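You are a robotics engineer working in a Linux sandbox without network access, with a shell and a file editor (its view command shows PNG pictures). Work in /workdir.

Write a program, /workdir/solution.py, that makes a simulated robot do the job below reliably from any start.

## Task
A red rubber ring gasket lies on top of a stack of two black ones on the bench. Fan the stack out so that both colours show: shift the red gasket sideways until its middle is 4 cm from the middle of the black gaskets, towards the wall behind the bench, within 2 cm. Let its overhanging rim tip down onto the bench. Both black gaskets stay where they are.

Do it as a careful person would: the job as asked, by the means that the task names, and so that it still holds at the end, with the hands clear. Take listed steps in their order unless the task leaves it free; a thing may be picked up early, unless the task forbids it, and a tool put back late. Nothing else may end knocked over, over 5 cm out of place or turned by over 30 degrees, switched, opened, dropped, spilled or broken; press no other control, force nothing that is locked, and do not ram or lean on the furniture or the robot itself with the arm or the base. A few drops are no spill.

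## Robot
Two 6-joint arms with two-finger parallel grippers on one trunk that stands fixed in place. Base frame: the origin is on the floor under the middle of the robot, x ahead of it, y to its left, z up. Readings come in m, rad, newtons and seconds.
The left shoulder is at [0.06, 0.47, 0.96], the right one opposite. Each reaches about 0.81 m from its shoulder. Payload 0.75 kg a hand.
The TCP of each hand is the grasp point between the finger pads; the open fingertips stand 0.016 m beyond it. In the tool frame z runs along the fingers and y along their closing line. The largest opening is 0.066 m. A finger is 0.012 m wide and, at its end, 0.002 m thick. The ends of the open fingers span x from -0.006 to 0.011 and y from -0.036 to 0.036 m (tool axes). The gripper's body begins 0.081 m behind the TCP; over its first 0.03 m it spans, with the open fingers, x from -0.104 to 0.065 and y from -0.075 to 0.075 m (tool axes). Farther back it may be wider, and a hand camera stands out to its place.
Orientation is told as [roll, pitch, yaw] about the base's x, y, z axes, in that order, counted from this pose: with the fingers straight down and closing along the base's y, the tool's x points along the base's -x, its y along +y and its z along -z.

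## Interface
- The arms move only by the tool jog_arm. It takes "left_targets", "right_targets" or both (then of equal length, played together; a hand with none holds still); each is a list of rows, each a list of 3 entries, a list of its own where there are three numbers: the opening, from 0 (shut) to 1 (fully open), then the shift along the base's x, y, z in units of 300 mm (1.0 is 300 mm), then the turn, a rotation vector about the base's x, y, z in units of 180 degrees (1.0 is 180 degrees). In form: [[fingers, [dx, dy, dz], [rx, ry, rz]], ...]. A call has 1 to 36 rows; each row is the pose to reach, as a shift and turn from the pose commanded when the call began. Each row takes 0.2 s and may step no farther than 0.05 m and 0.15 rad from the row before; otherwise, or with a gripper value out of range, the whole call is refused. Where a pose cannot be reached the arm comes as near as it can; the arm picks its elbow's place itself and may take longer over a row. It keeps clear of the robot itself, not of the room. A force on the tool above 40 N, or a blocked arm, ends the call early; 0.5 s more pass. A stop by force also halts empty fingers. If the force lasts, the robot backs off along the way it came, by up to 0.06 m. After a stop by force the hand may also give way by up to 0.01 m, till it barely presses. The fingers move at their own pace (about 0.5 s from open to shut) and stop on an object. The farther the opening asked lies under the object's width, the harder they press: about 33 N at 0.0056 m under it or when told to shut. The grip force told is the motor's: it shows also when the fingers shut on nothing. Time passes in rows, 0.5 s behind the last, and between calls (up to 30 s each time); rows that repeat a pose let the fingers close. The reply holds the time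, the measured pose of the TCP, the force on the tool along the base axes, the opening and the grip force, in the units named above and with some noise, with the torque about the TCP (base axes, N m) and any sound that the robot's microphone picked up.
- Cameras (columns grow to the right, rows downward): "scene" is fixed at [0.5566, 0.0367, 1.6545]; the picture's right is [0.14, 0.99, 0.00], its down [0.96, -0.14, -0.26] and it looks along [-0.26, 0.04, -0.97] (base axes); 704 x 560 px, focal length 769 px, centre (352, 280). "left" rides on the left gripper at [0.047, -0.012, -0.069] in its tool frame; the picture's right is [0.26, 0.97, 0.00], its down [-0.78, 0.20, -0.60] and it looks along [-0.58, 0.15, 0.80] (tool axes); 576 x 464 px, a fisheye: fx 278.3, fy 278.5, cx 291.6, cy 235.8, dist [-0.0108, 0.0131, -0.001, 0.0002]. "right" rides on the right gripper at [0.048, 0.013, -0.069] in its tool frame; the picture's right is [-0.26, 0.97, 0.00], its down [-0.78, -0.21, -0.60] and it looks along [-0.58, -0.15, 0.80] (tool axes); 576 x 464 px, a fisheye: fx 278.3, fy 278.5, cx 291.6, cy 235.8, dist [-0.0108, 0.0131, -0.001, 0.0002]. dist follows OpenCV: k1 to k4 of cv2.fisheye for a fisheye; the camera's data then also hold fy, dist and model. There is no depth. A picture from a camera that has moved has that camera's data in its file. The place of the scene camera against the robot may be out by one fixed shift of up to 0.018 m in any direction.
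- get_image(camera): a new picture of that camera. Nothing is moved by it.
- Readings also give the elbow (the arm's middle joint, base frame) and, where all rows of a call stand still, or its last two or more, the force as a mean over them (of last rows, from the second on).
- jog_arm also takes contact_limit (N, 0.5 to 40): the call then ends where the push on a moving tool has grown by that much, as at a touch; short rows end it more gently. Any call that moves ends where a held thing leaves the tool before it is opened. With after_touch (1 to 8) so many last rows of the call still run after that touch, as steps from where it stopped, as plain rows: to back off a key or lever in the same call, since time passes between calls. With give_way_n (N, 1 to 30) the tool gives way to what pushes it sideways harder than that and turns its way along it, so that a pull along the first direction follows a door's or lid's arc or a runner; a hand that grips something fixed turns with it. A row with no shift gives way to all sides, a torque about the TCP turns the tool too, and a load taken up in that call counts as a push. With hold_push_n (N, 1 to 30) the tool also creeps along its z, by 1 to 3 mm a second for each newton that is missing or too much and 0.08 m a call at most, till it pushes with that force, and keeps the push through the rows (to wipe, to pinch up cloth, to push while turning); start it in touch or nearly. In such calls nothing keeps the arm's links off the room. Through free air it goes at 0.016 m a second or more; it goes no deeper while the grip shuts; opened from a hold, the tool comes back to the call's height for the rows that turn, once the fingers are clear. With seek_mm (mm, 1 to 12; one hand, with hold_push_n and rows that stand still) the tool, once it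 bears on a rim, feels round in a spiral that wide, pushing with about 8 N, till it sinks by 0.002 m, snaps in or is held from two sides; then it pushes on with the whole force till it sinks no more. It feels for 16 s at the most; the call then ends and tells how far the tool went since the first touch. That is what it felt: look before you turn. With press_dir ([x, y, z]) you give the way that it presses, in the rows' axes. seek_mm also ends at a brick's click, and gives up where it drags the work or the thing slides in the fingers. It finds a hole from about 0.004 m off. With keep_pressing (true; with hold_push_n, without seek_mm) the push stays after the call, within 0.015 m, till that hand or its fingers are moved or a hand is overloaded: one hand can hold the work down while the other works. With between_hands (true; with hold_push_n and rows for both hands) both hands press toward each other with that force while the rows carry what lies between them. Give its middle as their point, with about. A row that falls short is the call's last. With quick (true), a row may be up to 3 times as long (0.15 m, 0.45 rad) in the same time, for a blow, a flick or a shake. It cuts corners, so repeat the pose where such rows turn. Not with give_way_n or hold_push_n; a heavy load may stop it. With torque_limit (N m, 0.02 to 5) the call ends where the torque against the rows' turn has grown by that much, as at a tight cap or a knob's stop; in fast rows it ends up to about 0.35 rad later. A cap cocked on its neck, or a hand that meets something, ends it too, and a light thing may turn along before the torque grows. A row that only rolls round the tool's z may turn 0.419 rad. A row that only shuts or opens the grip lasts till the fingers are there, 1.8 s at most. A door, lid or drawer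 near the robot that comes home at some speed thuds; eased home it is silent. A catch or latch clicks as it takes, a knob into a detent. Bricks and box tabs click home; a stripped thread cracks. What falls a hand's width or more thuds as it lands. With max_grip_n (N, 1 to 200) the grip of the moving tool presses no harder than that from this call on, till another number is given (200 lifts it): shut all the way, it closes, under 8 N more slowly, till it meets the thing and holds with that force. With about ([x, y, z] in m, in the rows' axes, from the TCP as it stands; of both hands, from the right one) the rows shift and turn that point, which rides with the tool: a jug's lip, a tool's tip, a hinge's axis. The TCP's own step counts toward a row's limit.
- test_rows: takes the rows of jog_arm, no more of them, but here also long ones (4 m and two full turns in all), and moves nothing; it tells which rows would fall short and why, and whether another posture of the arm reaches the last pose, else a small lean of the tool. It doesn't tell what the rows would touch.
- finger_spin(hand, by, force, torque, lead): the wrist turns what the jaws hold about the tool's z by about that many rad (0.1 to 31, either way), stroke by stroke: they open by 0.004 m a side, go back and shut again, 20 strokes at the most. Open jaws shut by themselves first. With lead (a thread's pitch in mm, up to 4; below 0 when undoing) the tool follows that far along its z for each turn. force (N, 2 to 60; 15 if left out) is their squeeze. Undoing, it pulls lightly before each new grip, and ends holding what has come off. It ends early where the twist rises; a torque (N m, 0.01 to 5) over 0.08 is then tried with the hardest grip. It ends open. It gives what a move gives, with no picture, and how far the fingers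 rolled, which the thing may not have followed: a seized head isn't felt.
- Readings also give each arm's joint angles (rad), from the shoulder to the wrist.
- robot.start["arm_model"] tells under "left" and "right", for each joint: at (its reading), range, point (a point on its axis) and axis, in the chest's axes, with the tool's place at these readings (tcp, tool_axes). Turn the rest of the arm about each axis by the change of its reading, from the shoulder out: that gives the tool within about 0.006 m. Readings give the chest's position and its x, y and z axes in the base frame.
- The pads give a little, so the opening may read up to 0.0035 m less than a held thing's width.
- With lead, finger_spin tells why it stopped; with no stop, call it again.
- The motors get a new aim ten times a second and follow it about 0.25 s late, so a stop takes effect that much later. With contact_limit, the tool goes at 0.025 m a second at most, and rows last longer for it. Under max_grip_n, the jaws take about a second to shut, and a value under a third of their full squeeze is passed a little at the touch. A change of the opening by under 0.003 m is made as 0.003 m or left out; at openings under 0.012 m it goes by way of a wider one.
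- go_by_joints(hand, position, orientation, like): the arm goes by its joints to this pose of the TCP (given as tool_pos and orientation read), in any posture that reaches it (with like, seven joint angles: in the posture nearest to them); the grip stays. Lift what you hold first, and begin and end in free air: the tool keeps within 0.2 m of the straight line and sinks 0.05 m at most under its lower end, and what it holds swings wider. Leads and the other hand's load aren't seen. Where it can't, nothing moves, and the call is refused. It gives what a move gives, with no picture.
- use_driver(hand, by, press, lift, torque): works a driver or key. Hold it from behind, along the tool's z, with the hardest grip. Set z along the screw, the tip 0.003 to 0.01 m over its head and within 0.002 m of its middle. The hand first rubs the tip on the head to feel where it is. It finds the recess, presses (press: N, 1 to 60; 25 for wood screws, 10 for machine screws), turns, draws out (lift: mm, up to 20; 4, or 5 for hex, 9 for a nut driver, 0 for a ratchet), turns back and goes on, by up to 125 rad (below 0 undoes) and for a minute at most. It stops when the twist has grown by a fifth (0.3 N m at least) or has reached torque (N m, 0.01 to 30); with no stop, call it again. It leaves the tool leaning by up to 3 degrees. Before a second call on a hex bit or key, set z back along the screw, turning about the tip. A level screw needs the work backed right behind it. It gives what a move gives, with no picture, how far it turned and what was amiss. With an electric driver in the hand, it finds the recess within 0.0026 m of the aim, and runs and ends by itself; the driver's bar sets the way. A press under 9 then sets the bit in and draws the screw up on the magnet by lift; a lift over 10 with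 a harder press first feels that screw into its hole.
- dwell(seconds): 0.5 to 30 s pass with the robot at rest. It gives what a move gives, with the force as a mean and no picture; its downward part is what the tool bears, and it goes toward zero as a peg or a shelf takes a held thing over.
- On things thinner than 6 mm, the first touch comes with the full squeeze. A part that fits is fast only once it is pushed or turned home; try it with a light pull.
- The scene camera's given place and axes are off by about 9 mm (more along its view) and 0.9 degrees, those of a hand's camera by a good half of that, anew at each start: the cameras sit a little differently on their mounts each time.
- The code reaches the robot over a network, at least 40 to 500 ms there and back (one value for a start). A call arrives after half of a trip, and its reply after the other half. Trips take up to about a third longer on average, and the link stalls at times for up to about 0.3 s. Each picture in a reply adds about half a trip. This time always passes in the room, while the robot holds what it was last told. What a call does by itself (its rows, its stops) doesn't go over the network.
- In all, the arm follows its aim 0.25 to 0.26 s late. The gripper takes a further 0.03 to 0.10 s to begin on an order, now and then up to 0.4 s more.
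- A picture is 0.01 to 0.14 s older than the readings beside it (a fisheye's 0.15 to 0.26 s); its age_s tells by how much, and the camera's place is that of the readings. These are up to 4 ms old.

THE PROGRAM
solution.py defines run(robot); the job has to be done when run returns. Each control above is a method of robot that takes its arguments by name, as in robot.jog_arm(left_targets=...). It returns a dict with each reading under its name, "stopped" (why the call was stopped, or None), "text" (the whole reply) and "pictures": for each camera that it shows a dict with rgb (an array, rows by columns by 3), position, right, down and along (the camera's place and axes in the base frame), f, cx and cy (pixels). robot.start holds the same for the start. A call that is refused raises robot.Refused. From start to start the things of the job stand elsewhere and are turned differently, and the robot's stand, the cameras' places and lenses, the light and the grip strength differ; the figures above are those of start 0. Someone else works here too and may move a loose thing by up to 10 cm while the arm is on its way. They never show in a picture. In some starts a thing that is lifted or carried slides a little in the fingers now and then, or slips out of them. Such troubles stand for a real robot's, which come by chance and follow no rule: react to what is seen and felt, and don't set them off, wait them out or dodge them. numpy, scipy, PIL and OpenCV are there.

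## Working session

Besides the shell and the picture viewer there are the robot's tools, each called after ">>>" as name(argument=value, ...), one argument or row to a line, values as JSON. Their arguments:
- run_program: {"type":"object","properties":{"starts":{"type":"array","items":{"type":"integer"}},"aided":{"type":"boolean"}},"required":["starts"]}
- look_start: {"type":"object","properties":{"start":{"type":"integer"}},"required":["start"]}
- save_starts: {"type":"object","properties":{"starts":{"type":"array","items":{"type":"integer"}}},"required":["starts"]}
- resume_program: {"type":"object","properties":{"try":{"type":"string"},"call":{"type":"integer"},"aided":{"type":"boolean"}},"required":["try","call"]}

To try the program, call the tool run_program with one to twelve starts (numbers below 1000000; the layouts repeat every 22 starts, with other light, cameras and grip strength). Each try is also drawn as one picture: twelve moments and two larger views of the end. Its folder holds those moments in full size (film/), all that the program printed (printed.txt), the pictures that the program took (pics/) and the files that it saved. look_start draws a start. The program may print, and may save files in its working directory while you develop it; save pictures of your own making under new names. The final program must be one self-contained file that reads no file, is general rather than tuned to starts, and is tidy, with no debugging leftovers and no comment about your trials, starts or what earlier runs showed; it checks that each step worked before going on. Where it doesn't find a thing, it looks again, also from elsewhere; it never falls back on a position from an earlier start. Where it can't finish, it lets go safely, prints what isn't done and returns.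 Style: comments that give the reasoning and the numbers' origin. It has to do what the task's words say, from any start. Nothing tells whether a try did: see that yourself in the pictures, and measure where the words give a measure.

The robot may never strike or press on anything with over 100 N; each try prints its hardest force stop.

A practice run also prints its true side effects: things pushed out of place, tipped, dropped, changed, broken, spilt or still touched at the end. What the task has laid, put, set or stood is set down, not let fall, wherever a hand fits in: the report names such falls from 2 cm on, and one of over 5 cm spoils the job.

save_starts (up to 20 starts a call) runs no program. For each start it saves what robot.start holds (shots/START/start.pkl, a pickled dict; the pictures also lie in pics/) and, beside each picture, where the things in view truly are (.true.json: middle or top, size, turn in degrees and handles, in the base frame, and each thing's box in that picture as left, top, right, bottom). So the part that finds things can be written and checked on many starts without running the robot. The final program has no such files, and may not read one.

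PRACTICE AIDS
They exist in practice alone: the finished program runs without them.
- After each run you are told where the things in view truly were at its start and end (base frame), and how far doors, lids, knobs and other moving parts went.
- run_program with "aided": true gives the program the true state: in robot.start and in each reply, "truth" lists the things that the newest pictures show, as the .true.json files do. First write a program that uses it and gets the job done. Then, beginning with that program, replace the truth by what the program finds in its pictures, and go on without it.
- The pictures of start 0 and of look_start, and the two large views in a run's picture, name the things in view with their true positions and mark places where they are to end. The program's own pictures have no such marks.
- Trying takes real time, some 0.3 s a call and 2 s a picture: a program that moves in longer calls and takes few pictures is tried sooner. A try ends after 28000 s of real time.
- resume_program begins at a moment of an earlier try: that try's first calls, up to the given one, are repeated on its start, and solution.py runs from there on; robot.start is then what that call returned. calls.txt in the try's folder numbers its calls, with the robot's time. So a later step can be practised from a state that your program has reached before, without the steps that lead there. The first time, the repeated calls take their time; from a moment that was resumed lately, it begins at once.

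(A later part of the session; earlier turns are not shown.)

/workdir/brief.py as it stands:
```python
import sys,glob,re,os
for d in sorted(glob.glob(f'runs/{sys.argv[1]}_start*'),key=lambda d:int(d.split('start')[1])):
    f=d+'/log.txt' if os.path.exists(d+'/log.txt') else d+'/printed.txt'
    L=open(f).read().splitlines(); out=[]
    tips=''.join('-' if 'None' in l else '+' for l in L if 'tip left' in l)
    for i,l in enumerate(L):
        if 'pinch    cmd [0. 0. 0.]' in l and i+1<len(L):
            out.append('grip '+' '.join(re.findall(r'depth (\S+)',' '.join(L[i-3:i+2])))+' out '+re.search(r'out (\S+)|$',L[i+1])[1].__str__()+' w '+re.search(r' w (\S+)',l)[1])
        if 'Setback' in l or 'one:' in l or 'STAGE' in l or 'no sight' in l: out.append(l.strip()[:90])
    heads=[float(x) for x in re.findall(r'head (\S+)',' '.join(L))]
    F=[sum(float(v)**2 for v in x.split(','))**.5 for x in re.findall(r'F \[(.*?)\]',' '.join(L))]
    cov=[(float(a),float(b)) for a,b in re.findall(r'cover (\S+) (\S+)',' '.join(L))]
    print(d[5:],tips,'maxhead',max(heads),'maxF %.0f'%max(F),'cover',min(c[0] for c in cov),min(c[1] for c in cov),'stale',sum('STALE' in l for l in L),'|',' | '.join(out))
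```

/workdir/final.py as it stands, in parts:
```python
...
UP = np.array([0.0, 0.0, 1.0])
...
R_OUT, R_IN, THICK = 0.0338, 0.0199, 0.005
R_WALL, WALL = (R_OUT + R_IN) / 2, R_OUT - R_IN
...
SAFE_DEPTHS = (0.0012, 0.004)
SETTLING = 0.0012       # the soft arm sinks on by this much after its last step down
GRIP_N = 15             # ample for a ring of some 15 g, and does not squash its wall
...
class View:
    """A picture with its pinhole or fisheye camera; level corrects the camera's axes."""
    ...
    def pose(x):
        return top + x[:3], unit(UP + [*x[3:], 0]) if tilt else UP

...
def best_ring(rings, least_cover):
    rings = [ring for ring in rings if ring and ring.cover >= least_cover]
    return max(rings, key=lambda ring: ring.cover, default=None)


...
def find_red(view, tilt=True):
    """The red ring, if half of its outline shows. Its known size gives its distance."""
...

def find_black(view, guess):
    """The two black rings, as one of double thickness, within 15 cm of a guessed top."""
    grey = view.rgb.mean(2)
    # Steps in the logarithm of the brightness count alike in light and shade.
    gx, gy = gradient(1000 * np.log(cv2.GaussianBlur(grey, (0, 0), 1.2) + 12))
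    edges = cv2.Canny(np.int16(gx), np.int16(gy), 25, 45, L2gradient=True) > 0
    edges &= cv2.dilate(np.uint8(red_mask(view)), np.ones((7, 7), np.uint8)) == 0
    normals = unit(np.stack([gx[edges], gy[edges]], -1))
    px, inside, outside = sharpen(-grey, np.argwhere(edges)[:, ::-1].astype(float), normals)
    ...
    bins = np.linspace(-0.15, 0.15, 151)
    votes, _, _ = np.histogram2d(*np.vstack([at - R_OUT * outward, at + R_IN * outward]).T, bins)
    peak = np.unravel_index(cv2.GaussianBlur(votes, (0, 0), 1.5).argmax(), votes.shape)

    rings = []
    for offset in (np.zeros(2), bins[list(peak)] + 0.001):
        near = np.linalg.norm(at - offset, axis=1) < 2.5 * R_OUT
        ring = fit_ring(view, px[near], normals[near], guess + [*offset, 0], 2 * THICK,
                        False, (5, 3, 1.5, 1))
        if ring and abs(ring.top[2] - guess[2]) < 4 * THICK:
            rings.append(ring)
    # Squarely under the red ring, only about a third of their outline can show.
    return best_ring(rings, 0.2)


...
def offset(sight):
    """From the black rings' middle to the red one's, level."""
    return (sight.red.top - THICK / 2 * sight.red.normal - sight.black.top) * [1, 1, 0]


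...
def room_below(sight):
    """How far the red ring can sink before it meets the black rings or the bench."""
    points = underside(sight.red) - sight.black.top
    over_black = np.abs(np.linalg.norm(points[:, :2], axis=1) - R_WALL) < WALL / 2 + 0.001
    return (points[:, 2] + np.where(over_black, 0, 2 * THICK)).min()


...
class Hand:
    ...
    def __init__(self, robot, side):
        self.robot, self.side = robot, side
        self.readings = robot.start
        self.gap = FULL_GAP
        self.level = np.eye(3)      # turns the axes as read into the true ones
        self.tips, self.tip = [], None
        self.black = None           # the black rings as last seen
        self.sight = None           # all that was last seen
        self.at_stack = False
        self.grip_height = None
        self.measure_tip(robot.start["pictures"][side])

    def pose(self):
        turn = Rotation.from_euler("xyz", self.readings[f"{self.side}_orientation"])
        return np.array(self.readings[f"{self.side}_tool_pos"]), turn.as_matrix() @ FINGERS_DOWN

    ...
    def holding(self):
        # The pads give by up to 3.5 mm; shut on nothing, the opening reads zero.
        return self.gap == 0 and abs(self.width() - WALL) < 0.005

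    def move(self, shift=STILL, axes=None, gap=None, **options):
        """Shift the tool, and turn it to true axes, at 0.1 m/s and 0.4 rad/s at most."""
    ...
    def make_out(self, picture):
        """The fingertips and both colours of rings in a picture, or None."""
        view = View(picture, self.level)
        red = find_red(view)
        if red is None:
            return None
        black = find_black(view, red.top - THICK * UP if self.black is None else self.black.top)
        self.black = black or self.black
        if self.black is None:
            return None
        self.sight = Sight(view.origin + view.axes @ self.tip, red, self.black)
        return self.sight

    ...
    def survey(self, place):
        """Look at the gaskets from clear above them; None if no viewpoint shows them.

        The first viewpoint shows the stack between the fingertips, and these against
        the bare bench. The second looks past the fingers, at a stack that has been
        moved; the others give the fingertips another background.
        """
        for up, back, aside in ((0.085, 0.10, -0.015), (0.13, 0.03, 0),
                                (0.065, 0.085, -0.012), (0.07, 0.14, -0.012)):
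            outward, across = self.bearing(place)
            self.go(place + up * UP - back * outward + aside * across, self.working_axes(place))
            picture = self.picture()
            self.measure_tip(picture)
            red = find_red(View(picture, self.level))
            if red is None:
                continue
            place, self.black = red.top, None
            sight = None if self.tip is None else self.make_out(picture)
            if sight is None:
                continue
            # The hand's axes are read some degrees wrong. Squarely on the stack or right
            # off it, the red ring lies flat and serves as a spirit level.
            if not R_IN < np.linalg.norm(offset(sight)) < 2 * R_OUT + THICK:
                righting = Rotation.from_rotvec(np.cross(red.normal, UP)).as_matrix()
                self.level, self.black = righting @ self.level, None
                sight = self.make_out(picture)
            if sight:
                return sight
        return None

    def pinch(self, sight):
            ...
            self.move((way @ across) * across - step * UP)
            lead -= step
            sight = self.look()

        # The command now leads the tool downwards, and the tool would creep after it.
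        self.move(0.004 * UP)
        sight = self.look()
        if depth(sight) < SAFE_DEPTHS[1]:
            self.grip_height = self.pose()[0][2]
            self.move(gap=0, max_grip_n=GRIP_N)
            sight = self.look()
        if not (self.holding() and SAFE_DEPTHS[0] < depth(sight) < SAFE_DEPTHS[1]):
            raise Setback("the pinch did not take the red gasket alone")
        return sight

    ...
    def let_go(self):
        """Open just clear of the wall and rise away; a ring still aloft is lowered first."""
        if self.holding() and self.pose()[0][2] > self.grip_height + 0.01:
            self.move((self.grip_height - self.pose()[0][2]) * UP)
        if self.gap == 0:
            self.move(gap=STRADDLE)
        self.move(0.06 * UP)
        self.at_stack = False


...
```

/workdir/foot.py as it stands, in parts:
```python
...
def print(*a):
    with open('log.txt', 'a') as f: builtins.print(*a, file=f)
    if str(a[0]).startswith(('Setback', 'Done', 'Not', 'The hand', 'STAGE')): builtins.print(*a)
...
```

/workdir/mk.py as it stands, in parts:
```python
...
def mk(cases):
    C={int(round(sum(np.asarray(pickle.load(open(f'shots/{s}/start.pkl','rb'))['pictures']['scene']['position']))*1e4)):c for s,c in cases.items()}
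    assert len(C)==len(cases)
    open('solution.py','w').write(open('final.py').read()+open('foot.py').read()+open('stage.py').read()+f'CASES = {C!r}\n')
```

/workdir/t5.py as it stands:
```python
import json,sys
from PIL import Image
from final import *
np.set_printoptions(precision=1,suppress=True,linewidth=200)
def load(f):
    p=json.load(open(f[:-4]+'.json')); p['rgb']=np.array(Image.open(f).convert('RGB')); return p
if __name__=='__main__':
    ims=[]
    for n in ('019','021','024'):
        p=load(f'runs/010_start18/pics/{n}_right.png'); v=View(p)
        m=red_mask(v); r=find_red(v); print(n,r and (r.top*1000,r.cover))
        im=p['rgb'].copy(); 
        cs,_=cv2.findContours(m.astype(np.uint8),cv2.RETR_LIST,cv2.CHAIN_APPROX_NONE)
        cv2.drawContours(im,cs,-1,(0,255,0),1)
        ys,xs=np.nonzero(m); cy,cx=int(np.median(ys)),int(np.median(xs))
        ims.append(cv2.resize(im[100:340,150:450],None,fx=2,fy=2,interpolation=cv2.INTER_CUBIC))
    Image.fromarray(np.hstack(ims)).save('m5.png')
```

```bash
cd /workdir && python - <<'E'
import glob,re,os,numpy as np
for d in sorted(glob.glob('runs/00[789]_*')+glob.glob('runs/01*')):
    f=d+'/log.txt' if os.path.exists(d+'/log.txt') else d+'/printed.txt'
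    c=np.array([float(m[1]) for l in open(f) if 'STALE' not in l for m in [re.search(r'cover \S+ (\S+)',l)] if m])
    st=sum('STALE' in l for l in open(f))
    if len(c): print(d[5:],len(c),'stale',st,'lowest',np.sort(c)[:8])
E
```

```text
007_start0 23 stale 0 lowest [0.35 0.39 0.42 0.42 0.43 0.43 0.44 0.44]
007_start1 24 stale 0 lowest [0.39 0.4  0.4  0.4  0.42 0.42 0.43 0.44]
007_start2 32 stale 0 lowest [0.39 0.39 0.39 0.39 0.4  0.4  0.4  0.42]
007_start3 24 stale 0 lowest [0.39 0.4  0.4  0.4  0.44 0.44 0.44 0.44]
008_start2 21 stale 0 lowest [0.38 0.4  0.4  0.4  0.42 0.42 0.42 0.43]
008_start3 24 stale 0 lowest [0.39 0.39 0.39 0.4  0.43 0.43 0.44 0.44]
008_start4 22 stale 0 lowest [0.38 0.39 0.39 0.39 0.4  0.42 0.43 0.43]
008_start5 22 stale 0 lowest [0.32 0.33 0.33 0.35 0.36 0.38 0.38 0.38]
009_start10 19 stale 0 lowest [0.4  0.4  0.4  0.42 0.42 0.43 0.43 0.44]
009_start11 23 stale 0 lowest [0.4  0.4  0.4  0.4  0.42 0.43 0.43 0.43]
009_start12 24 stale 0 lowest [0.4  0.4  0.4  0.42 0.43 0.43 0.43 0.43]
009_start6 22 stale 0 lowest [0.39 0.39 0.4  0.4  0.4  0.43 0.43 0.43]
009_start7 25 stale 0 lowest [0.36 0.39 0.42 0.43 0.43 0.43 0.43 0.44]
009_start8 23 stale 0 lowest [0.32 0.35 0.39 0.4  0.42 0.43 0.44 0.44]
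009_start9 23 stale 0 lowest [0.22 0.22 0.36 0.4  0.43 0.44 0.44 0.44]
010_start13 49 stale 0 lowest [0.35 0.36 0.4  0.4  0.4  0.42 0.43 0.43]
010_start14 70 stale 0 lowest [0.26 0.26 0.26 0.28 0.28 0.29 0.32 0.33]
010_start15 70 stale 0 lowest [0.31 0.31 0.36 0.39 0.42 0.43 0.43 0.44]
010_start16 23 stale 0 lowest [0.22 0.25 0.38 0.39 0.4  0.42 0.42 0.43]
010_start17 25 stale 0 lowest [0.36 0.4  0.4  0.4  0.42 0.43 0.43 0.43]
010_start18 29 stale 0 lowest [0.24 0.24 0.28 0.29 0.31 0.36 0.36 0.38]
011_start11 60 stale 57 lowest [0.21 0.21 0.21 0.21 0.22 0.24 0.24 0.24]
011_start13 57 stale 20 lowest [0.21 0.21 0.21 0.29 0.32 0.33 0.33 0.35]
011_start18 24 stale 0 lowest [0.24 0.24 0.29 0.29 0.39 0.39 0.4  0.42]
011_start19 24 stale 0 lowest [0.28 0.29 0.4  0.4  0.43 0.43 0.43 0.44]
011_start6 89 stale 36 lowest [0.21 0.22 0.24 0.24 0.24 0.25 0.25 0.25]
```

```bash
cd /workdir && python - <<'E'
s=open('final.py').read()
def rep(old,new):
    global s
    assert s.count(old)==1,old
    s=s.replace(old,new)
rep('def find_black(view, guess):','def find_black(view, guess, tilt=False):')
rep('''                        False, (5, 3, 1.5, 1))
        if ring and abs(ring.top[2] - guess[2]) < 4 * THICK:
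            rings.append(ring)
    # Squarely under the red ring, only about a third of their outline can show.
    return best_ring(rings, 0.2)
''','''                        tilt, (5, 3, 1.5, 1))
        if ring and abs(ring.top[2] - guess[2]) < 4 * THICK:
            # Less than half an outline only counts where the rings were expected.
            if ring.cover > 0.5 or np.linalg.norm(ring.top - guess) < R_OUT:
                rings.append(ring)
    # Squarely under the red ring, 0.4 of their outline shows; stray edges give up to 0.25.
    return best_ring(rings, 0.3)
''')
rep('''            # The hand's axes are read some degrees wrong. Squarely on the stack or right
            # off it, the red ring lies flat and serves as a spirit level.
            if not R_IN < np.linalg.norm(offset(sight)) < 2 * R_OUT + THICK:
                righting = Rotation.from_rotvec(np.cross(red.normal, UP)).as_matrix()
                self.level, self.black = righting @ self.level, None
                sight = self.make_out(picture)
''','''            # The hand's axes are read some degrees wrong, so a ring that is sure to lie flat
            # serves as a spirit level: the red one while the stack bears it, else the black.
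            flat = red
            if np.linalg.norm(offset(sight)) > R_WALL:
                flat = find_black(view, sight.black.top, tilt=True)
            if flat:
                righting = Rotation.from_rotvec(np.cross(flat.normal, UP)).as_matrix()
                self.level, self.black = righting @ self.level, None
                sight = self.make_out(picture)
''')
rep('''            red = find_red(View(picture, self.level))
            if red is None:
                continue
''','''            view = View(picture, self.level)
            red = find_red(view)
            if red is None:
                continue
''')
rep('''        if self.holding() and self.pose()[0][2] > self.grip_height + 0.01:
            self.move((self.grip_height - self.pose()[0][2]) * UP)
''','''        if self.holding() and room_below(self.sight) > THICK:
            self.move(-room_below(self.sight) * UP)
''')
rep('''            self.grip_height = self.pose()[0][2]
''','')
rep('''        self.grip_height = None
''','')
rep('SETTLING = 0.0012 ','SETTLING = 0.0015 ')
open('final.py','w').write(s)
E
cat > t7.py <<'E'
import glob,re,os
from t5 import *
# survey pictures: those taken straight after a move with fully open fingers
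for d in sorted(glob.glob('runs/009*')+glob.glob('runs/01[01]*')):
    f=d+'/log.txt' if os.path.exists(d+'/log.txt') else d+'/printed.txt'
    pics=[p for p in sorted(glob.glob(d+'/pics/*.png')) if 'scene' not in p and '/000_' not in p]
    out=[]
    for p in pics:
        P=load(p); v=View(P); r=find_red(v)
        if r is None or np.linalg.norm(r.top-v.origin)<0.15: continue
        b=find_black(v,r.top-THICK*UP)
        if b is None: out.append('%s noblack'%p[-13:-4]); continue
        off=(r.top-b.top)[:2]
        if np.linalg.norm(off)<R_WALL: out.append('R%s(%.2f)'%(np.degrees(r.normal[:2]),b.cover)); continue
        t=find_black(v,b.top,True)
        out.append('B%s(%.2f>%.2f @%.0f)%s'%(t and np.degrees(t.normal[:2]),b.cover,t.cover if t else 0,np.linalg.norm(off)*1000,'r' if 'right' in p else ''))
    print(d[5:],' '.join(out))
E
python t7.py
```

```text
009_start10 R[ 2.1 -1.1](0.40) B[ 2. -1.](0.68>0.69 @41)
009_start11 R[-0.6  0.2](0.40) B[-0.7  0.4](0.75>0.75 @44)
009_start12 R[-3.3 -1.6](0.40) B[-3.  -1.6](0.76>0.76 @44)
009_start6 R[-0.1 -2.4](0.40) B[-0.1 -2.2](0.74>0.71 @40)
009_start7 R[4.  2.6](0.40) /007_left noblack R[4.  2.2](0.36) B[4.3 2.7](0.67>0.74 @44)
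009_start8 R[-1.7 -1.8](0.39) B[-1.5 -1.9](0.75>0.75 @42)
009_start9 R[-3.2 -1.9](0.40) /007_left noblack B[-3.1 -1.8](0.76>0.72 @42)
010_start13 R[0.1 1.2](0.40) /007_left noblack R[0.3 1.2](0.43) R[0.  0.9](0.42) R[-0.   0.8](0.35) B[0.4 1.2](0.68>0.71 @42)
010_start14 R[ 1.6 -0.7](0.42) B[ 1.5 -0.7](0.62>0.64 @44) /084_left noblack B[ 1.8 -0.8](1.00>1.00 @93) /173_left noblack
010_start15 R[-0.5 -1.9](0.38) R[-0.1 -1.8](0.31) B[-0.3 -1.7](1.00>1.00 @98) B[-0.7 -2. ](0.99>0.99 @97) B[ 0.7 -2. ](0.94>0.94 @96) B[-0.5 -2. ](0.60>0.67 @95) B[-0.6 -1.9](0.62>0.61 @97) B[-0.7 -2. ](1.00>1.00 @96) B[-0.7 -1.9](0.67>0.71 @43)
010_start16 /005_left noblack B[2.1 4.6](0.60>0.71 @47)
010_start17 /007_left noblack R[-3.5 -5.2](0.36) B[-3.4 -5.1](0.64>0.68 @36)
010_start18 005_right noblack 007_right noblack R[3.  0.2](0.39) /033_left noblack B[3.4 0.2](0.65>0.71 @42)
011_start11 R[-0.5  0.3](0.40) R[-0.1 -0. ](0.33) R[-0.4  0.4](0.35) B[-0.   0.4](0.97>0.97 @101) B[-0.2  0.4](1.00>1.00 @105) 094_right noblack B[-0.3  0.5](1.00>1.00 @105) /100_left noblack B[-0.2  0.6](0.99>0.99 @102) B[0.3 0.4](0.94>0.94 @81) B[-0.8  0.5](0.78>0.78 @83) B[-0.3  0.7](0.92>0.92 @83) /226_left noblack B[-0.1  0.7](0.92>0.92 @82) B[-0.1  0.5](0.61>0.61 @84) B[-0.3  0.7](0.88>0.88 @83) B[-0.4  0.6](0.88>0.88 @83) B[-0.4  0.8](0.90>0.90 @82) B[-0.3  0.5](0.93>0.93 @82) B[-0.3  0.5](0.90>0.90 @83)
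011_start13 R[0.2 1.3](0.40) B[0.5 1.5](1.00>0.99 @82) /084_left noblack 085_right noblack B[-1.6  0. ](0.67>0.67 @79)r B[0.2 1.5](0.82>0.83 @46)
011_start18 005_right noblack 007_right noblack R[3.  0.2](0.40) /014_left noblack B[3.5 0.3](0.67>0.71 @42)
011_start19 R[-0.6 -3.4](0.40) /007_left noblack B[-0.6 -3.3](0.71>0.71 @39)
011_start6 R[ 0.3 -1.7](0.42) B[ 0.3 -1.7](1.00>1.00 @105) B[ 3.3 -3.2](0.67>0.67 @97)r B[ 3.3 -3.2](0.65>0.72 @97)r B[ 3.3 -3.3](0.89>0.92 @99)r B[ 3.2 -3.2](0.86>0.92 @98)r B[ 3.4 -3.3](0.90>0.97 @75)r B[ 3.3 -3.2](0.89>0.93 @74)r B[ 0.4 -1.8](0.75>0.75 @40)
```

```bash
cd /workdir && python -c "from mk import mk; mk({13:('red',(-0.058,-0.055,0)),6:('red',(0.0,-0.1,0)),11:('red',(0.02,-0.095,0)),9:('red',(0.078,-0.01,0)),10:('red',(-0.08,0.03,0))})"; python -c "import solution"
```

```text
(no output)
```

>>> run_program(
  starts=[11,6,13,9,10],
)

```text
start 11: the program ran to its end; ended at 231 s after 194 calls; force stops 0; side effects: none; picture: runs/012_start11/film.png
truly, at the start (base frame, m): flange gasket middle [0.51, 0.1, 0.913], turned 90.0 degrees; refrigeration bench top [0.448, 0.04, 0.9], turned -90.0 degrees; used pump impeller middle [0.513, -0.16, 0.907], turned 165.0 degrees; filter drier middle [0.452, 0.339, 0.911], turned -100.0 degrees; flange gasket middle [0.51, 0.1, 0.908], turned 90.0 degrees; flange gasket middle [0.51, 0.1, 0.902], turned 90.0 degrees; ultrasonic bath timer dial middle [0.643, -0.265, 0.948], turned to -0.0 degrees (shut 0.0, open 120.0); refrigerant valve middle [0.71, 0.269, 1.1], turned to -0.0 degrees (shut 0.0, open 90.0)
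truly, at the end (base frame, m): flange gasket middle [0.549, 0.102, 0.91], turned 86.0 degrees; refrigeration bench top [0.448, 0.04, 0.9], turned -90.0 degrees; filter drier middle [0.452, 0.339, 0.911], turned -100.0 degrees; used pump impeller middle [0.513, -0.16, 0.907], turned 165.0 degrees; flange gasket middle [0.509, 0.101, 0.908], turned 90.0 degrees; flange gasket middle [0.509, 0.101, 0.902], turned 90.0 degrees; ultrasonic bath timer dial middle [0.643, -0.265, 0.948], turned to -0.0 degrees (shut 0.0, open 120.0); ultrasonic bath start button middle [0.654, -0.33, 0.95], slid to -0.0 (shut 0.0, open 0.003); refrigerant valve middle [0.71, 0.269, 1.1], turned to -0.0 degrees (shut 0.0, open 90.0); bearings drawer middle [0.493, -0.34, 0.723], slid to 0.0 (shut 0.0, open 0.368); balance pan middle [0.62, -0.56, 0.993], turned -90.0 degrees
truly, parts that move: ultrasonic bath timer dial turns from 0 (shut) to 120 (open) degrees: -0 at the start, -0 to -0 on the way, -0 at the end; refrigerant valve turns from 0 (shut) to 90 (open) degrees: -0 at the start, -0 to -0 on the way, -0 at the end; ultrasonic bath start button slides from 0 (shut) to 3 (open) mm: -0 at the start, -0 to -0 on the way, -0 at the end; lab balance tare button slides from 0 (shut) to 2 (open) mm: -0 at the start, -0 to -0 on the way, -0 at the end; bearings drawer slides from 0 (shut) to 368 (open) mm: 0 at the start, 0 to 0 on the way, 0 at the end; copper drawer slides from 0 (shut) to 368 (open) mm: 0 at the start, 0 to 0 on the way, 0 at the end; vacuum valve turns from 0 (shut) to 90 (open) degrees: -0 at the start, -0 to -0 on the way, -0 at the end
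STAGE ('red', (0.02, -0.095, 0))
Done: the red gasket lies 24 mm towards the wall from the black ones and 100 mm aside, with its rim on the bench.
STAGE done (0.02, -0.095, 0)
Done: the red gasket lies 41 mm towards the wall from the black ones and 1 mm aside, with its rim on the bench.

start 6: the program ran to its end; ended at 109 s after 77 calls; force stops 0; side effects: none; picture: runs/012_start6/film.png
truly, at the start (base frame, m): flange gasket middle [0.46, 0.05, 0.913], turned 90.0 degrees; refrigeration bench top [0.398, -0.01, 0.9], turned -90.0 degrees; used pump impeller middle [0.473, -0.21, 0.907], turned 165.0 degrees; filter drier middle [0.402, 0.289, 0.911], turned -100.0 degrees; flange gasket middle [0.46, 0.05, 0.908], turned 90.0 degrees; flange gasket middle [0.46, 0.05, 0.902], turned 90.0 degrees; ultrasonic bath timer dial middle [0.593, -0.315, 0.948], turned to -0.0 degrees (shut 0.0, open 120.0); refrigerant valve middle [0.66, 0.219, 1.1], turned to -0.0 degrees (shut 0.0, open 90.0); vacuum valve middle [0.66, 0.4, 1.122], turned to -0.0 degrees (shut 0.0, open 90.0); ultrasonic bath lid middle [0.728, -0.3, 1.073], turned -90.0 degrees; copper drawer middle [0.442, 0.37, 0.723], slid to 0.0 (shut 0.0, open 0.368); bearings drawer middle [0.442, -0.39, 0.723], slid to 0.0 (shut 0.0, open 0.368)
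truly, at the end (base frame, m): flange gasket middle [0.501, 0.048, 0.91], turned 89.0 degrees; refrigeration bench top [0.398, -0.01, 0.9], turned -90.0 degrees; filter drier middle [0.402, 0.289, 0.911], turned -100.0 degrees; used pump impeller middle [0.473, -0.21, 0.907], turned 165.0 degrees; ultrasonic bath timer dial middle [0.593, -0.315, 0.948], turned to -0.0 degrees (shut 0.0, open 120.0); flange gasket middle [0.46, 0.05, 0.907], turned 90.0 degrees; flange gasket middle [0.46, 0.05, 0.902], turned 90.0 degrees; ultrasonic bath start button middle [0.604, -0.38, 0.95], slid to -0.0 (shut 0.0, open 0.003); refrigerant valve middle [0.66, 0.219, 1.1], turned to -0.0 degrees (shut 0.0, open 90.0); bearings drawer middle [0.442, -0.39, 0.723], slid to 0.0 (shut 0.0, open 0.368); copper drawer middle [0.442, 0.37, 0.723], slid to 0.0 (shut 0.0, open 0.368); balance pan middle [0.569, -0.61, 0.993], turned -90.0 degrees; ultrasonic bath lid middle [0.728, -0.3, 1.073], turned -90.0 degrees
truly, parts that move: ultrasonic bath timer dial turns from 0 (shut) to 120 (open) degrees: -0 at the start, -0 to -0 on the way, -0 at the end; refrigerant valve turns from 0 (shut) to 90 (open) degrees: -0 at the start, -0 to -0 on the way, -0 at the end; vacuum valve turns from 0 (shut) to 90 (open) degrees: -0 at the start, -0 to -0 on the way, -0 at the end; copper drawer slides from 0 (shut) to 368 (open) mm: 0 at the start, 0 to 0 on the way, 0 at the end; bearings drawer slides from 0 (shut) to 368 (open) mm: 0 at the start, 0 to 0 on the way, 0 at the end; lab balance tare button slides from 0 (shut) to 2 (open) mm: -0 at the start, -0 to -0 on the way, -0 at the end; ultrasonic bath start button slides from 0 (shut) to 3 (open) mm: -0 at the start, -0 to -0 on the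 way, -0 at the end
STAGE ('red', (0.0, -0.1, 0))
Setback: the pinch did not take the red gasket alone.
Done: the red gasket lies 0 mm towards the wall from the black ones and 0 mm aside, with its rim on the bench.
STAGE done (0.0, -0.1, 0)
Done: the red gasket lies 42 mm towards the wall from the black ones and 2 mm aside, with its rim on the bench.

start 13: the program ran to its end; ended at 138 s after 103 calls; force stops 0; side effects: none; picture: runs/012_start13/film.png
truly, at the start (base frame, m): flange gasket middle [0.46, 0.05, 0.913], turned 90.0 degrees; refrigeration bench top [0.398, -0.01, 0.9], turned -90.0 degrees; filter drier middle [0.402, 0.289, 0.911], turned -100.0 degrees; flange gasket middle [0.46, 0.05, 0.908], turned 90.0 degrees; flange gasket middle [0.46, 0.05, 0.902], turned 90.0 degrees; used pump impeller middle [0.468, -0.21, 0.907], turned 165.0 degrees; refrigerant valve middle [0.66, 0.219, 1.1], turned to -0.0 degrees (shut 0.0, open 90.0); ultrasonic bath timer dial middle [0.593, -0.315, 0.948], turned to -0.0 degrees (shut 0.0, open 120.0); copper drawer middle [0.442, 0.37, 0.723], slid to 0.0 (shut 0.0, open 0.368); vacuum valve middle [0.66, 0.4, 1.122], turned to -0.0 degrees (shut 0.0, open 90.0)
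truly, at the end (base frame, m): flange gasket middle [0.499, 0.052, 0.91], turned 83.0 degrees; refrigeration bench top [0.398, -0.01, 0.9], turned -90.0 degrees; filter drier middle [0.402, 0.289, 0.911], turned -100.0 degrees; used pump impeller middle [0.468, -0.21, 0.907], turned 165.0 degrees; ultrasonic bath timer dial middle [0.593, -0.315, 0.948], turned to -0.0 degrees (shut 0.0, open 120.0); flange gasket middle [0.459, 0.05, 0.908], turned 89.0 degrees; flange gasket middle [0.459, 0.05, 0.902], turned 89.0 degrees; ultrasonic bath start button middle [0.604, -0.38, 0.95], slid to -0.0 (shut 0.0, open 0.003); bearings drawer middle [0.443, -0.39, 0.723], slid to 0.0 (shut 0.0, open 0.368); copper drawer middle [0.442, 0.37, 0.723], slid to 0.0 (shut 0.0, open 0.368)
truly, parts that move: refrigerant valve turns from 0 (shut) to 90 (open) degrees: -0 at the start, -0 to -0 on the way, -0 at the end; ultrasonic bath timer dial turns from 0 (shut) to 120 (open) degrees: -0 at the start, -0 to -0 on the way, -0 at the end; copper drawer slides from 0 (shut) to 368 (open) mm: 0 at the start, 0 to 0 on the way, 0 at the end; vacuum valve turns from 0 (shut) to 90 (open) degrees: -0 at the start, -0 to -0 on the way, -0 at the end; bearings drawer slides from 0 (shut) to 368 (open) mm: 0 at the start, 0 to 0 on the way, 0 at the end; ultrasonic bath start button slides from 0 (shut) to 3 (open) mm: -0 at the start, -0 to -0 on the way, -0 at the end
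STAGE ('red', (-0.058, -0.055, 0))
Setback: the arm stopped: stopped in row 3 (left hand): the held thing left the tool; the commanded pose is now the measured one.
Done: the red gasket lies -1 mm towards the wall from the black ones and 1 mm aside, with its rim on the bench.
STAGE done (-0.058, -0.055, 0)
Setback: the arm stopped: stopped in row 3 (left hand): the held thing left the tool; the commanded pose is now the measured one.
Done: the red gasket lies 40 mm towards the wall from the black ones and 1 mm aside, with its rim on the bench.

start 9: the program ran to its end; ended at 185 s after 179 calls; force stops 1, the hardest at 40 N; side effects: none; picture: runs/012_start9/film.png
truly, at the start (base frame, m): flange gasket middle [0.51, 0.1, 0.913], turned 90.0 degrees; refrigeration bench top [0.448, 0.04, 0.9], turned -90.0 degrees; filter drier middle [0.452, 0.339, 0.911], turned -100.0 degrees; used pump impeller middle [0.448, -0.019, 0.907], turned 165.0 degrees; flange gasket middle [0.51, 0.1, 0.908], turned 90.0 degrees; flange gasket middle [0.51, 0.1, 0.902], turned 90.0 degrees; refrigerant valve middle [0.71, 0.269, 1.1], turned to -0.0 degrees (shut 0.0, open 90.0); copper drawer middle [0.492, 0.42, 0.723], slid to 0.0 (shut 0.0, open 0.368); vacuum valve middle [0.71, 0.45, 1.122], turned to -0.0 degrees (shut 0.0, open 90.0); ultrasonic bath timer dial middle [0.643, -0.265, 0.948], turned to -0.0 degrees (shut 0.0, open 120.0)
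truly, at the end (base frame, m): flange gasket middle [0.548, 0.101, 0.91], turned 90.0 degrees; refrigeration bench top [0.448, 0.04, 0.9], turned -90.0 degrees; filter drier middle [0.452, 0.339, 0.911], turned -100.0 degrees; flange gasket middle [0.51, 0.1, 0.907], turned 90.0 degrees; flange gasket middle [0.51, 0.1, 0.902], turned 90.0 degrees; used pump impeller middle [0.448, -0.019, 0.907], turned 165.0 degrees; ultrasonic bath timer dial middle [0.643, -0.265, 0.948], turned to -0.0 degrees (shut 0.0, open 120.0); ultrasonic bath start button middle [0.654, -0.33, 0.95], slid to -0.0 (shut 0.0, open 0.003); refrigerant valve middle [0.71, 0.269, 1.1], turned to -0.0 degrees (shut 0.0, open 90.0); bearings drawer middle [0.492, -0.34, 0.723], slid to 0.0 (shut 0.0, open 0.368)
truly, parts that move: refrigerant valve turns from 0 (shut) to 90 (open) degrees: -0 at the start, -0 to -0 on the way, -0 at the end; copper drawer slides from 0 (shut) to 368 (open) mm: 0 at the start, 0 to 0 on the way, 0 at the end; vacuum valve turns from 0 (shut) to 90 (open) degrees: -0 at the start, -0 to -0 on the way, -0 at the end; ultrasonic bath timer dial turns from 0 (shut) to 120 (open) degrees: -0 at the start, -0 to -0 on the way, -0 at the end; bearings drawer slides from 0 (shut) to 368 (open) mm: 0 at the start, 0 to 0 on the way, 0 at the end; lab balance tare button slides from 0 (shut) to 2 (open) mm: -0 at the start, -0 to -0 on the way, -0 at the end; ultrasonic bath start button slides from 0 (shut) to 3 (open) mm: -0 at the start, -0 to -0 on the way, -0 at the end
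STAGE ('red', (0.078, -0.01, 0))
Setback: the red gasket did not come down.
Setback: the arm stopped: stopped in row 3 (left hand): the force on the tool passed its limit at 40 N (the readings are from after the stop); the commanded pose is now the measured one.
Done: the red gasket lies 94 mm towards the wall from the black ones and 20 mm aside, with its rim on the bench.
STAGE done (0.078, -0.01, 0)
Done: the red gasket lies 40 mm towards the wall from the black ones and 2 mm aside, with its rim on the bench.

start 10: the program ran to its end; ended at 212 s after 169 calls; force stops 0; side effects: none; picture: runs/012_start10/film.png
truly, at the start (base frame, m): flange gasket middle [0.46, 0.05, 0.913], turned 90.0 degrees; refrigeration bench top [0.398, -0.01, 0.9], turned -90.0 degrees; filter drier middle [0.402, 0.289, 0.911], turned -100.0 degrees; used pump impeller middle [0.398, -0.168, 0.907], turned 165.0 degrees; flange gasket middle [0.46, 0.05, 0.908], turned 90.0 degrees; flange gasket middle [0.46, 0.05, 0.902], turned 90.0 degrees; refrigerant valve middle [0.66, 0.219, 1.1], turned to -0.0 degrees (shut 0.0, open 90.0); vacuum valve middle [0.66, 0.4, 1.122], turned to -0.0 degrees (shut 0.0, open 90.0); copper drawer middle [0.442, 0.37, 0.723], slid to 0.0 (shut 0.0, open 0.368); ultrasonic bath timer dial middle [0.593, -0.315, 0.948], turned to -0.0 degrees (shut 0.0, open 120.0)
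truly, at the end (base frame, m): flange gasket middle [0.496, 0.051, 0.91], turned 81.0 degrees; refrigeration bench top [0.398, -0.01, 0.9], turned -90.0 degrees; filter drier middle [0.402, 0.289, 0.911], turned -100.0 degrees; used pump impeller middle [0.398, -0.168, 0.907], turned 165.0 degrees; ultrasonic bath timer dial middle [0.593, -0.315, 0.948], turned to -0.0 degrees (shut 0.0, open 120.0); flange gasket middle [0.456, 0.053, 0.908], turned 89.0 degrees; flange gasket middle [0.457, 0.052, 0.902], turned 89.0 degrees; ultrasonic bath start button middle [0.604, -0.38, 0.95], slid to -0.0 (shut 0.0, open 0.003); bearings drawer middle [0.442, -0.39, 0.723], slid to 0.0 (shut 0.0, open 0.368); copper drawer middle [0.442, 0.37, 0.723], slid to 0.0 (shut 0.0, open 0.368); balance pan middle [0.569, -0.61, 0.993], turned -90.0 degrees
truly, parts that move: refrigerant valve turns from 0 (shut) to 90 (open) degrees: -0 at the start, -0 to -0 on the way, -0 at the end; vacuum valve turns from 0 (shut) to 90 (open) degrees: -0 at the start, -0 to -0 on the way, -0 at the end; copper drawer slides from 0 (shut) to 368 (open) mm: 0 at the start, 0 to 0 on the way, 0 at the end; ultrasonic bath timer dial turns from 0 (shut) to 120 (open) degrees: -0 at the start, -0 to -0 on the way, -0 at the end; bearings drawer slides from 0 (shut) to 368 (open) mm: 0 at the start, 0 to 0 on the way, 0 at the end; ultrasonic bath start button slides from 0 (shut) to 3 (open) mm: -0 at the start, -0 to -0 on the way, -0 at the end; lab balance tare button slides from 0 (shut) to 2 (open) mm: -0 at the start, -0 to -0 on the way, -0 at the end
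STAGE ('red', (-0.08, 0.03, 0))
Done: the red gasket lies -79 mm towards the wall from the black ones and 28 mm aside, with its rim on the bench.
STAGE done (-0.08, 0.03, 0)
Done: the red gasket lies 39 mm towards the wall from the black ones and 1 mm aside, with its rim on the bench.
```

```bash
cd /workdir && python brief.py 012 | cut -c1-700; for s in 6 13; do echo "=== $s"; sed -E 's/ +/ /g' runs/012_start$s/log.txt | grep -B11 "Setback" | cut -c1-165; done
```

```text
012_start6 ++-+++ maxhead 11.7 maxF 28 cover 0.78 0.39 stale 0 | STAGE ('red', (0.0, -0.1, 0)) | grip 1.65 3.32 4.43 out -1.3 w 0.0142 | Setback: the pinch did not take the red gasket alone. | Done: the red gasket lies 0 mm towards the wall from the black ones and 0 mm aside, with i | STAGE done (0.0, -0.1, 0) | grip 1.96 3.29 3.47 out -1.2 w 0.0142 | Done: the red gasket lies 42 mm towards the wall from the black ones and 2 mm aside, with 
012_start9 ++-+---+-+ maxhead 14.0 maxF 35 cover 0.72 0.31 stale 37 | STAGE ('red', (0.078, -0.01, 0)) | grip 0.75 1.55 1.73 out -0.3 w 0.0134 | Setback: the red gasket did not come down. | Setback: the arm stopped: stopped in row 3 (left hand): the force on the tool passed its l | Done: the red gasket lies 94 mm towards the wall from the black ones and 20 mm aside, with | STAGE done (0.078, -0.01, 0) | grip 0.53 1.13 2.28 out -1.5 w 0.0139 | Done: the red gasket lies 40 mm towards the wall from the black ones and 2 mm aside, with 
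012_start10 +++++++ maxhead 11.8 maxF 24 cover 0.65 0.31 stale 6 | STAGE ('red', (-0.08, 0.03, 0)) | grip 1.47 2.28 2.35 out -0.9 w 0.0139 | Done: the red gasket lies -79 mm towards the wall from the black ones and 28 mm aside, wit | STAGE done (-0.08, 0.03, 0) | grip 1.55 2.51 3.03 out -1.4 w 0.0141 | Done: the red gasket lies 39 mm towards the wall from the black ones and 1 mm aside, with 
012_start11 +--+-+--++ maxhead 14.5 maxF 30 cover 0.57 0.31 stale 33 | STAGE ('red', (0.02, -0.095, 0)) | grip 0.70 1.99 2.61 out 0.9 w 0.0138 | Done: the red gasket lies 24 mm towards the wall from the black ones and 100 mm aside, wit | STAGE done (0.02, -0.095, 0) | no sight | grip 0.88 2.35 3.71 out 1.9 w 0.0142 | Done: the red gasket lies 41 mm towards the wall from the black ones and 1 mm aside, with 
012_start13 +++++-+ maxhead 7.2 maxF 21 cover 0.74 0.33 stale 0 | STAGE ('red', (-0.058, -0.055, 0)) | grip 0.43 1.37 1.81 out 0.9 w 0.0134 | Setback: the arm stopped: stopped in row 3 (left hand): the held thing left the tool; the  | Done: the red gasket lies -1 mm towards the wall from the black ones and 1 mm aside, with  | STAGE done (-0.058, -0.055, 0) | grip 1.36 2.27 2.13 out 0.3 w 0.0139 | Setback: the arm stopped: stopped in row 3 (left hand): the held thing left the tool; the  | grip 2.03 2.94 3.48 out -1.0 w 0.0141 | Done: the red gasket lies 40 mm towards the wall from the black ones and 1 mm aside, with 
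=== 6
 depth -14.29 out 1.4 across 2.1 off [-0.1 0.2] head 0.1 below 0.1 n [ 0.4 -0.2] black [454.6 53.6 910.9] cover 1.00 0.44 
 17.7 l pinch cmd [-1.5 -1.5 -9.9] got [-1. -1.3 -8.7] F [4.1, -1.7, 6.0] w 0.03 0.0 
 depth -5.44 out 1.8 across 0.6 off [-0.1 0.2] head 0.1 below 0.1 n [ 0.4 -0.1] black [454.5 53.5 910.9] cover 0.97 0.46 
 20.1 l pinch cmd [-0.4 -0.4 -4.2] got [-0.7 0. -5.3] F [3.8, -2.4, 6.2] w 0.03 0.0 
 depth -0.37 out 1.1 across 0.3 off [-0.1 0.1] head 0.1 below 0.1 n [ 0.3 -0.1] black [454.4 53.4 910.7] cover 0.90 0.47 
 22.6 l pinch cmd [-0.2 -0.2 -0.9] got [-0.4 0.2 -1.7] F [1.0, 0.4, 5.1] w 0.03 0.1 
 depth 1.65 out 0.7 across 0.0 off [-0.1 0.2] head 0.1 below 0.1 n [ 0.3 -0.1] black [454.5 53.3 910.8] cover 0.86 0.46 
 25.1 l pinch cmd [0. 0. 4.] got [-1. 0.5 -1.6] F [-3.5, 4.5, -0.1] w 0.03 0.1 
 depth 3.32 out -0.5 across -0.2 off [-0.2 0.1] head 0.1 below 0.1 n [ 0.3 -0.1] black [454.7 53.1 911. ] cover 0.79 0.47 
 28.3 l pinch cmd [0. 0. 0.] got [-0.6 1.2 -0.9] F [1.0, -0.4, 1.1] w 0.0142 16.0 
 depth 4.43 out -1.3 across -0.9 off [0.1 0.8] head 0.2 below 0.2 n [ 0.2 -0.2] black [454.6 53.1 911.1] cover 0.85 0.43 
Setback: the pinch did not take the red gasket alone.
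=== 13
 19.5 l pinch cmd [-0.5 -0.4 -3.3] got [-0.5 0.3 -3.8] F [2.8, -1.7, 6.0] w 0.0299 0.0 
 depth -0.50 out 0.9 across 0.8 off [-0. -0.] head -0.0 below -0.0 n [0.2 0.1] black [462.4 50.9 909. ] cover 0.83 0.43 
 21.9 l pinch cmd [-0.6 -0.5 -1. ] got [-0.1 0.4 -0.7] F [1.6, -1.9, 5.2] w 0.0299 0.1 
 depth 0.43 out 0.8 across 0.8 off [ 0. -0.] head -0.1 below -0.1 n [0.2 0.2] black [462.4 50.8 909.2] cover 0.81 0.44 
 24.3 l pinch cmd [0. 0. 4.] got [-0.1 0.1 -1.1] F [-6.0, 5.2, -0.5] w 0.0299 0.1 
 depth 1.37 out 0.3 across 0.8 off [-0. 0.] head 0.0 below 0.0 n [0.2 0.2] black [462.5 50.8 909.2] cover 0.81 0.44 
 27.3 l pinch cmd [0. 0. 0.] got [-0.3 0.1 -0.4] F [-1.7, 3.0, 1.9] w 0.0134 13.7 
 depth 1.81 out 0.9 across -0.4 off [0. 1.5] head 0.1 below 0.1 n [0.1 0.1] black [462.5 50.8 909.2] cover 0.83 0.43 
 29.6 l shift cmd [ 0.3 -0.4 3. ] got [-0.3 0. 0. ] F [-8.8, 8.3, -2.7] w 0.0134 13.1 
 depth 1.79 out 1.0 across -0.4 off [0. 1.5] head 0.0 below 0.0 n [0.2 0.1] black [462.2 51.1 909. ] cover 0.83 0.43 
 32.4 l shift cmd [ 0.3 -0.4 3. ] got [-0.1 0.1 2.5] F [-7.5, 6.1, -2.6] w 0.0 24.1 stopped in row 3 (left hand): the held thing left the tool; the commanded pose is
Setback: the arm stopped: stopped in row 3 (left hand): the held thing left the tool; the commanded pose is now the measured one.
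--
 64.0 l pinch cmd [-0.8 -0.8 -0.9] got [-0.1 -0.3 -1.8] F [0.1, 0.5, 5.8] w 0.031 0.1 
 depth 1.36 out 0.2 across 0.7 off [-0.8 1.8] head 0.0 below 0.0 n [0.3 0.2] black [461.9 50.7 909.1] cover 0.81 0.42 
 66.1 l pinch cmd [0. 0. 4.] got [-1.3 0.3 -0.9] F [-10.4, 11.6, -2.6] w 0.031 0.1 
 depth 2.27 out -0.9 across 0.1 off [-0.8 1.7] head -0.2 below -0.2 n [0.4 0.2] black [462. 50.8 909.2] cover 0.78 0.39 
 68.9 l pinch cmd [0. 0. 0.] got [-0.1 -0.9 0.2] F [-3.6, 3.8, 1.5] w 0.0139 14.9 
 depth 2.13 out 0.3 across -0.4 off [-1.2 2. ] head 0.0 below 0.0 n [0.3 0.2] black [461.5 51. 909.1] cover 0.83 0.43 
 71.2 l shift cmd [ 0.3 -0.4 3. ] got [ 0.1 -0.2 0.1] F [-5.8, 6.3, -2.1] w 0.0139 15.6 
 depth 2.12 out 0.3 across -0.4 off [-1.1 1.9] head 0.0 below 0.0 n [0.3 0.1] black [461.5 51. 909.2] cover 0.83 0.43 
 73.6 l shift cmd [ 0.3 -0.4 3. ] got [-0.5 0.1 0.6] F [-10.0, 9.5, -3.8] w 0.0136 14.9 
 depth 2.03 out 0.4 across -0.4 off [-1.6 2.1] head 0.2 below 0.2 n [ 0. -0.1] black [461.8 50.4 911.3] cover 0.83 0.43 
 76.3 l shift cmd [ 0.3 -0.4 3. ] got [-0.2 -0.4 4.1] F [-2.1, 2.9, -0.9] w 0.0 24.4 stopped in row 3 (left hand): the held thing left the tool; the commanded pose i
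Setback: the arm stopped: stopped in row 3 (left hand): the held thing left the tool; the commanded pose is now the measured one.
```

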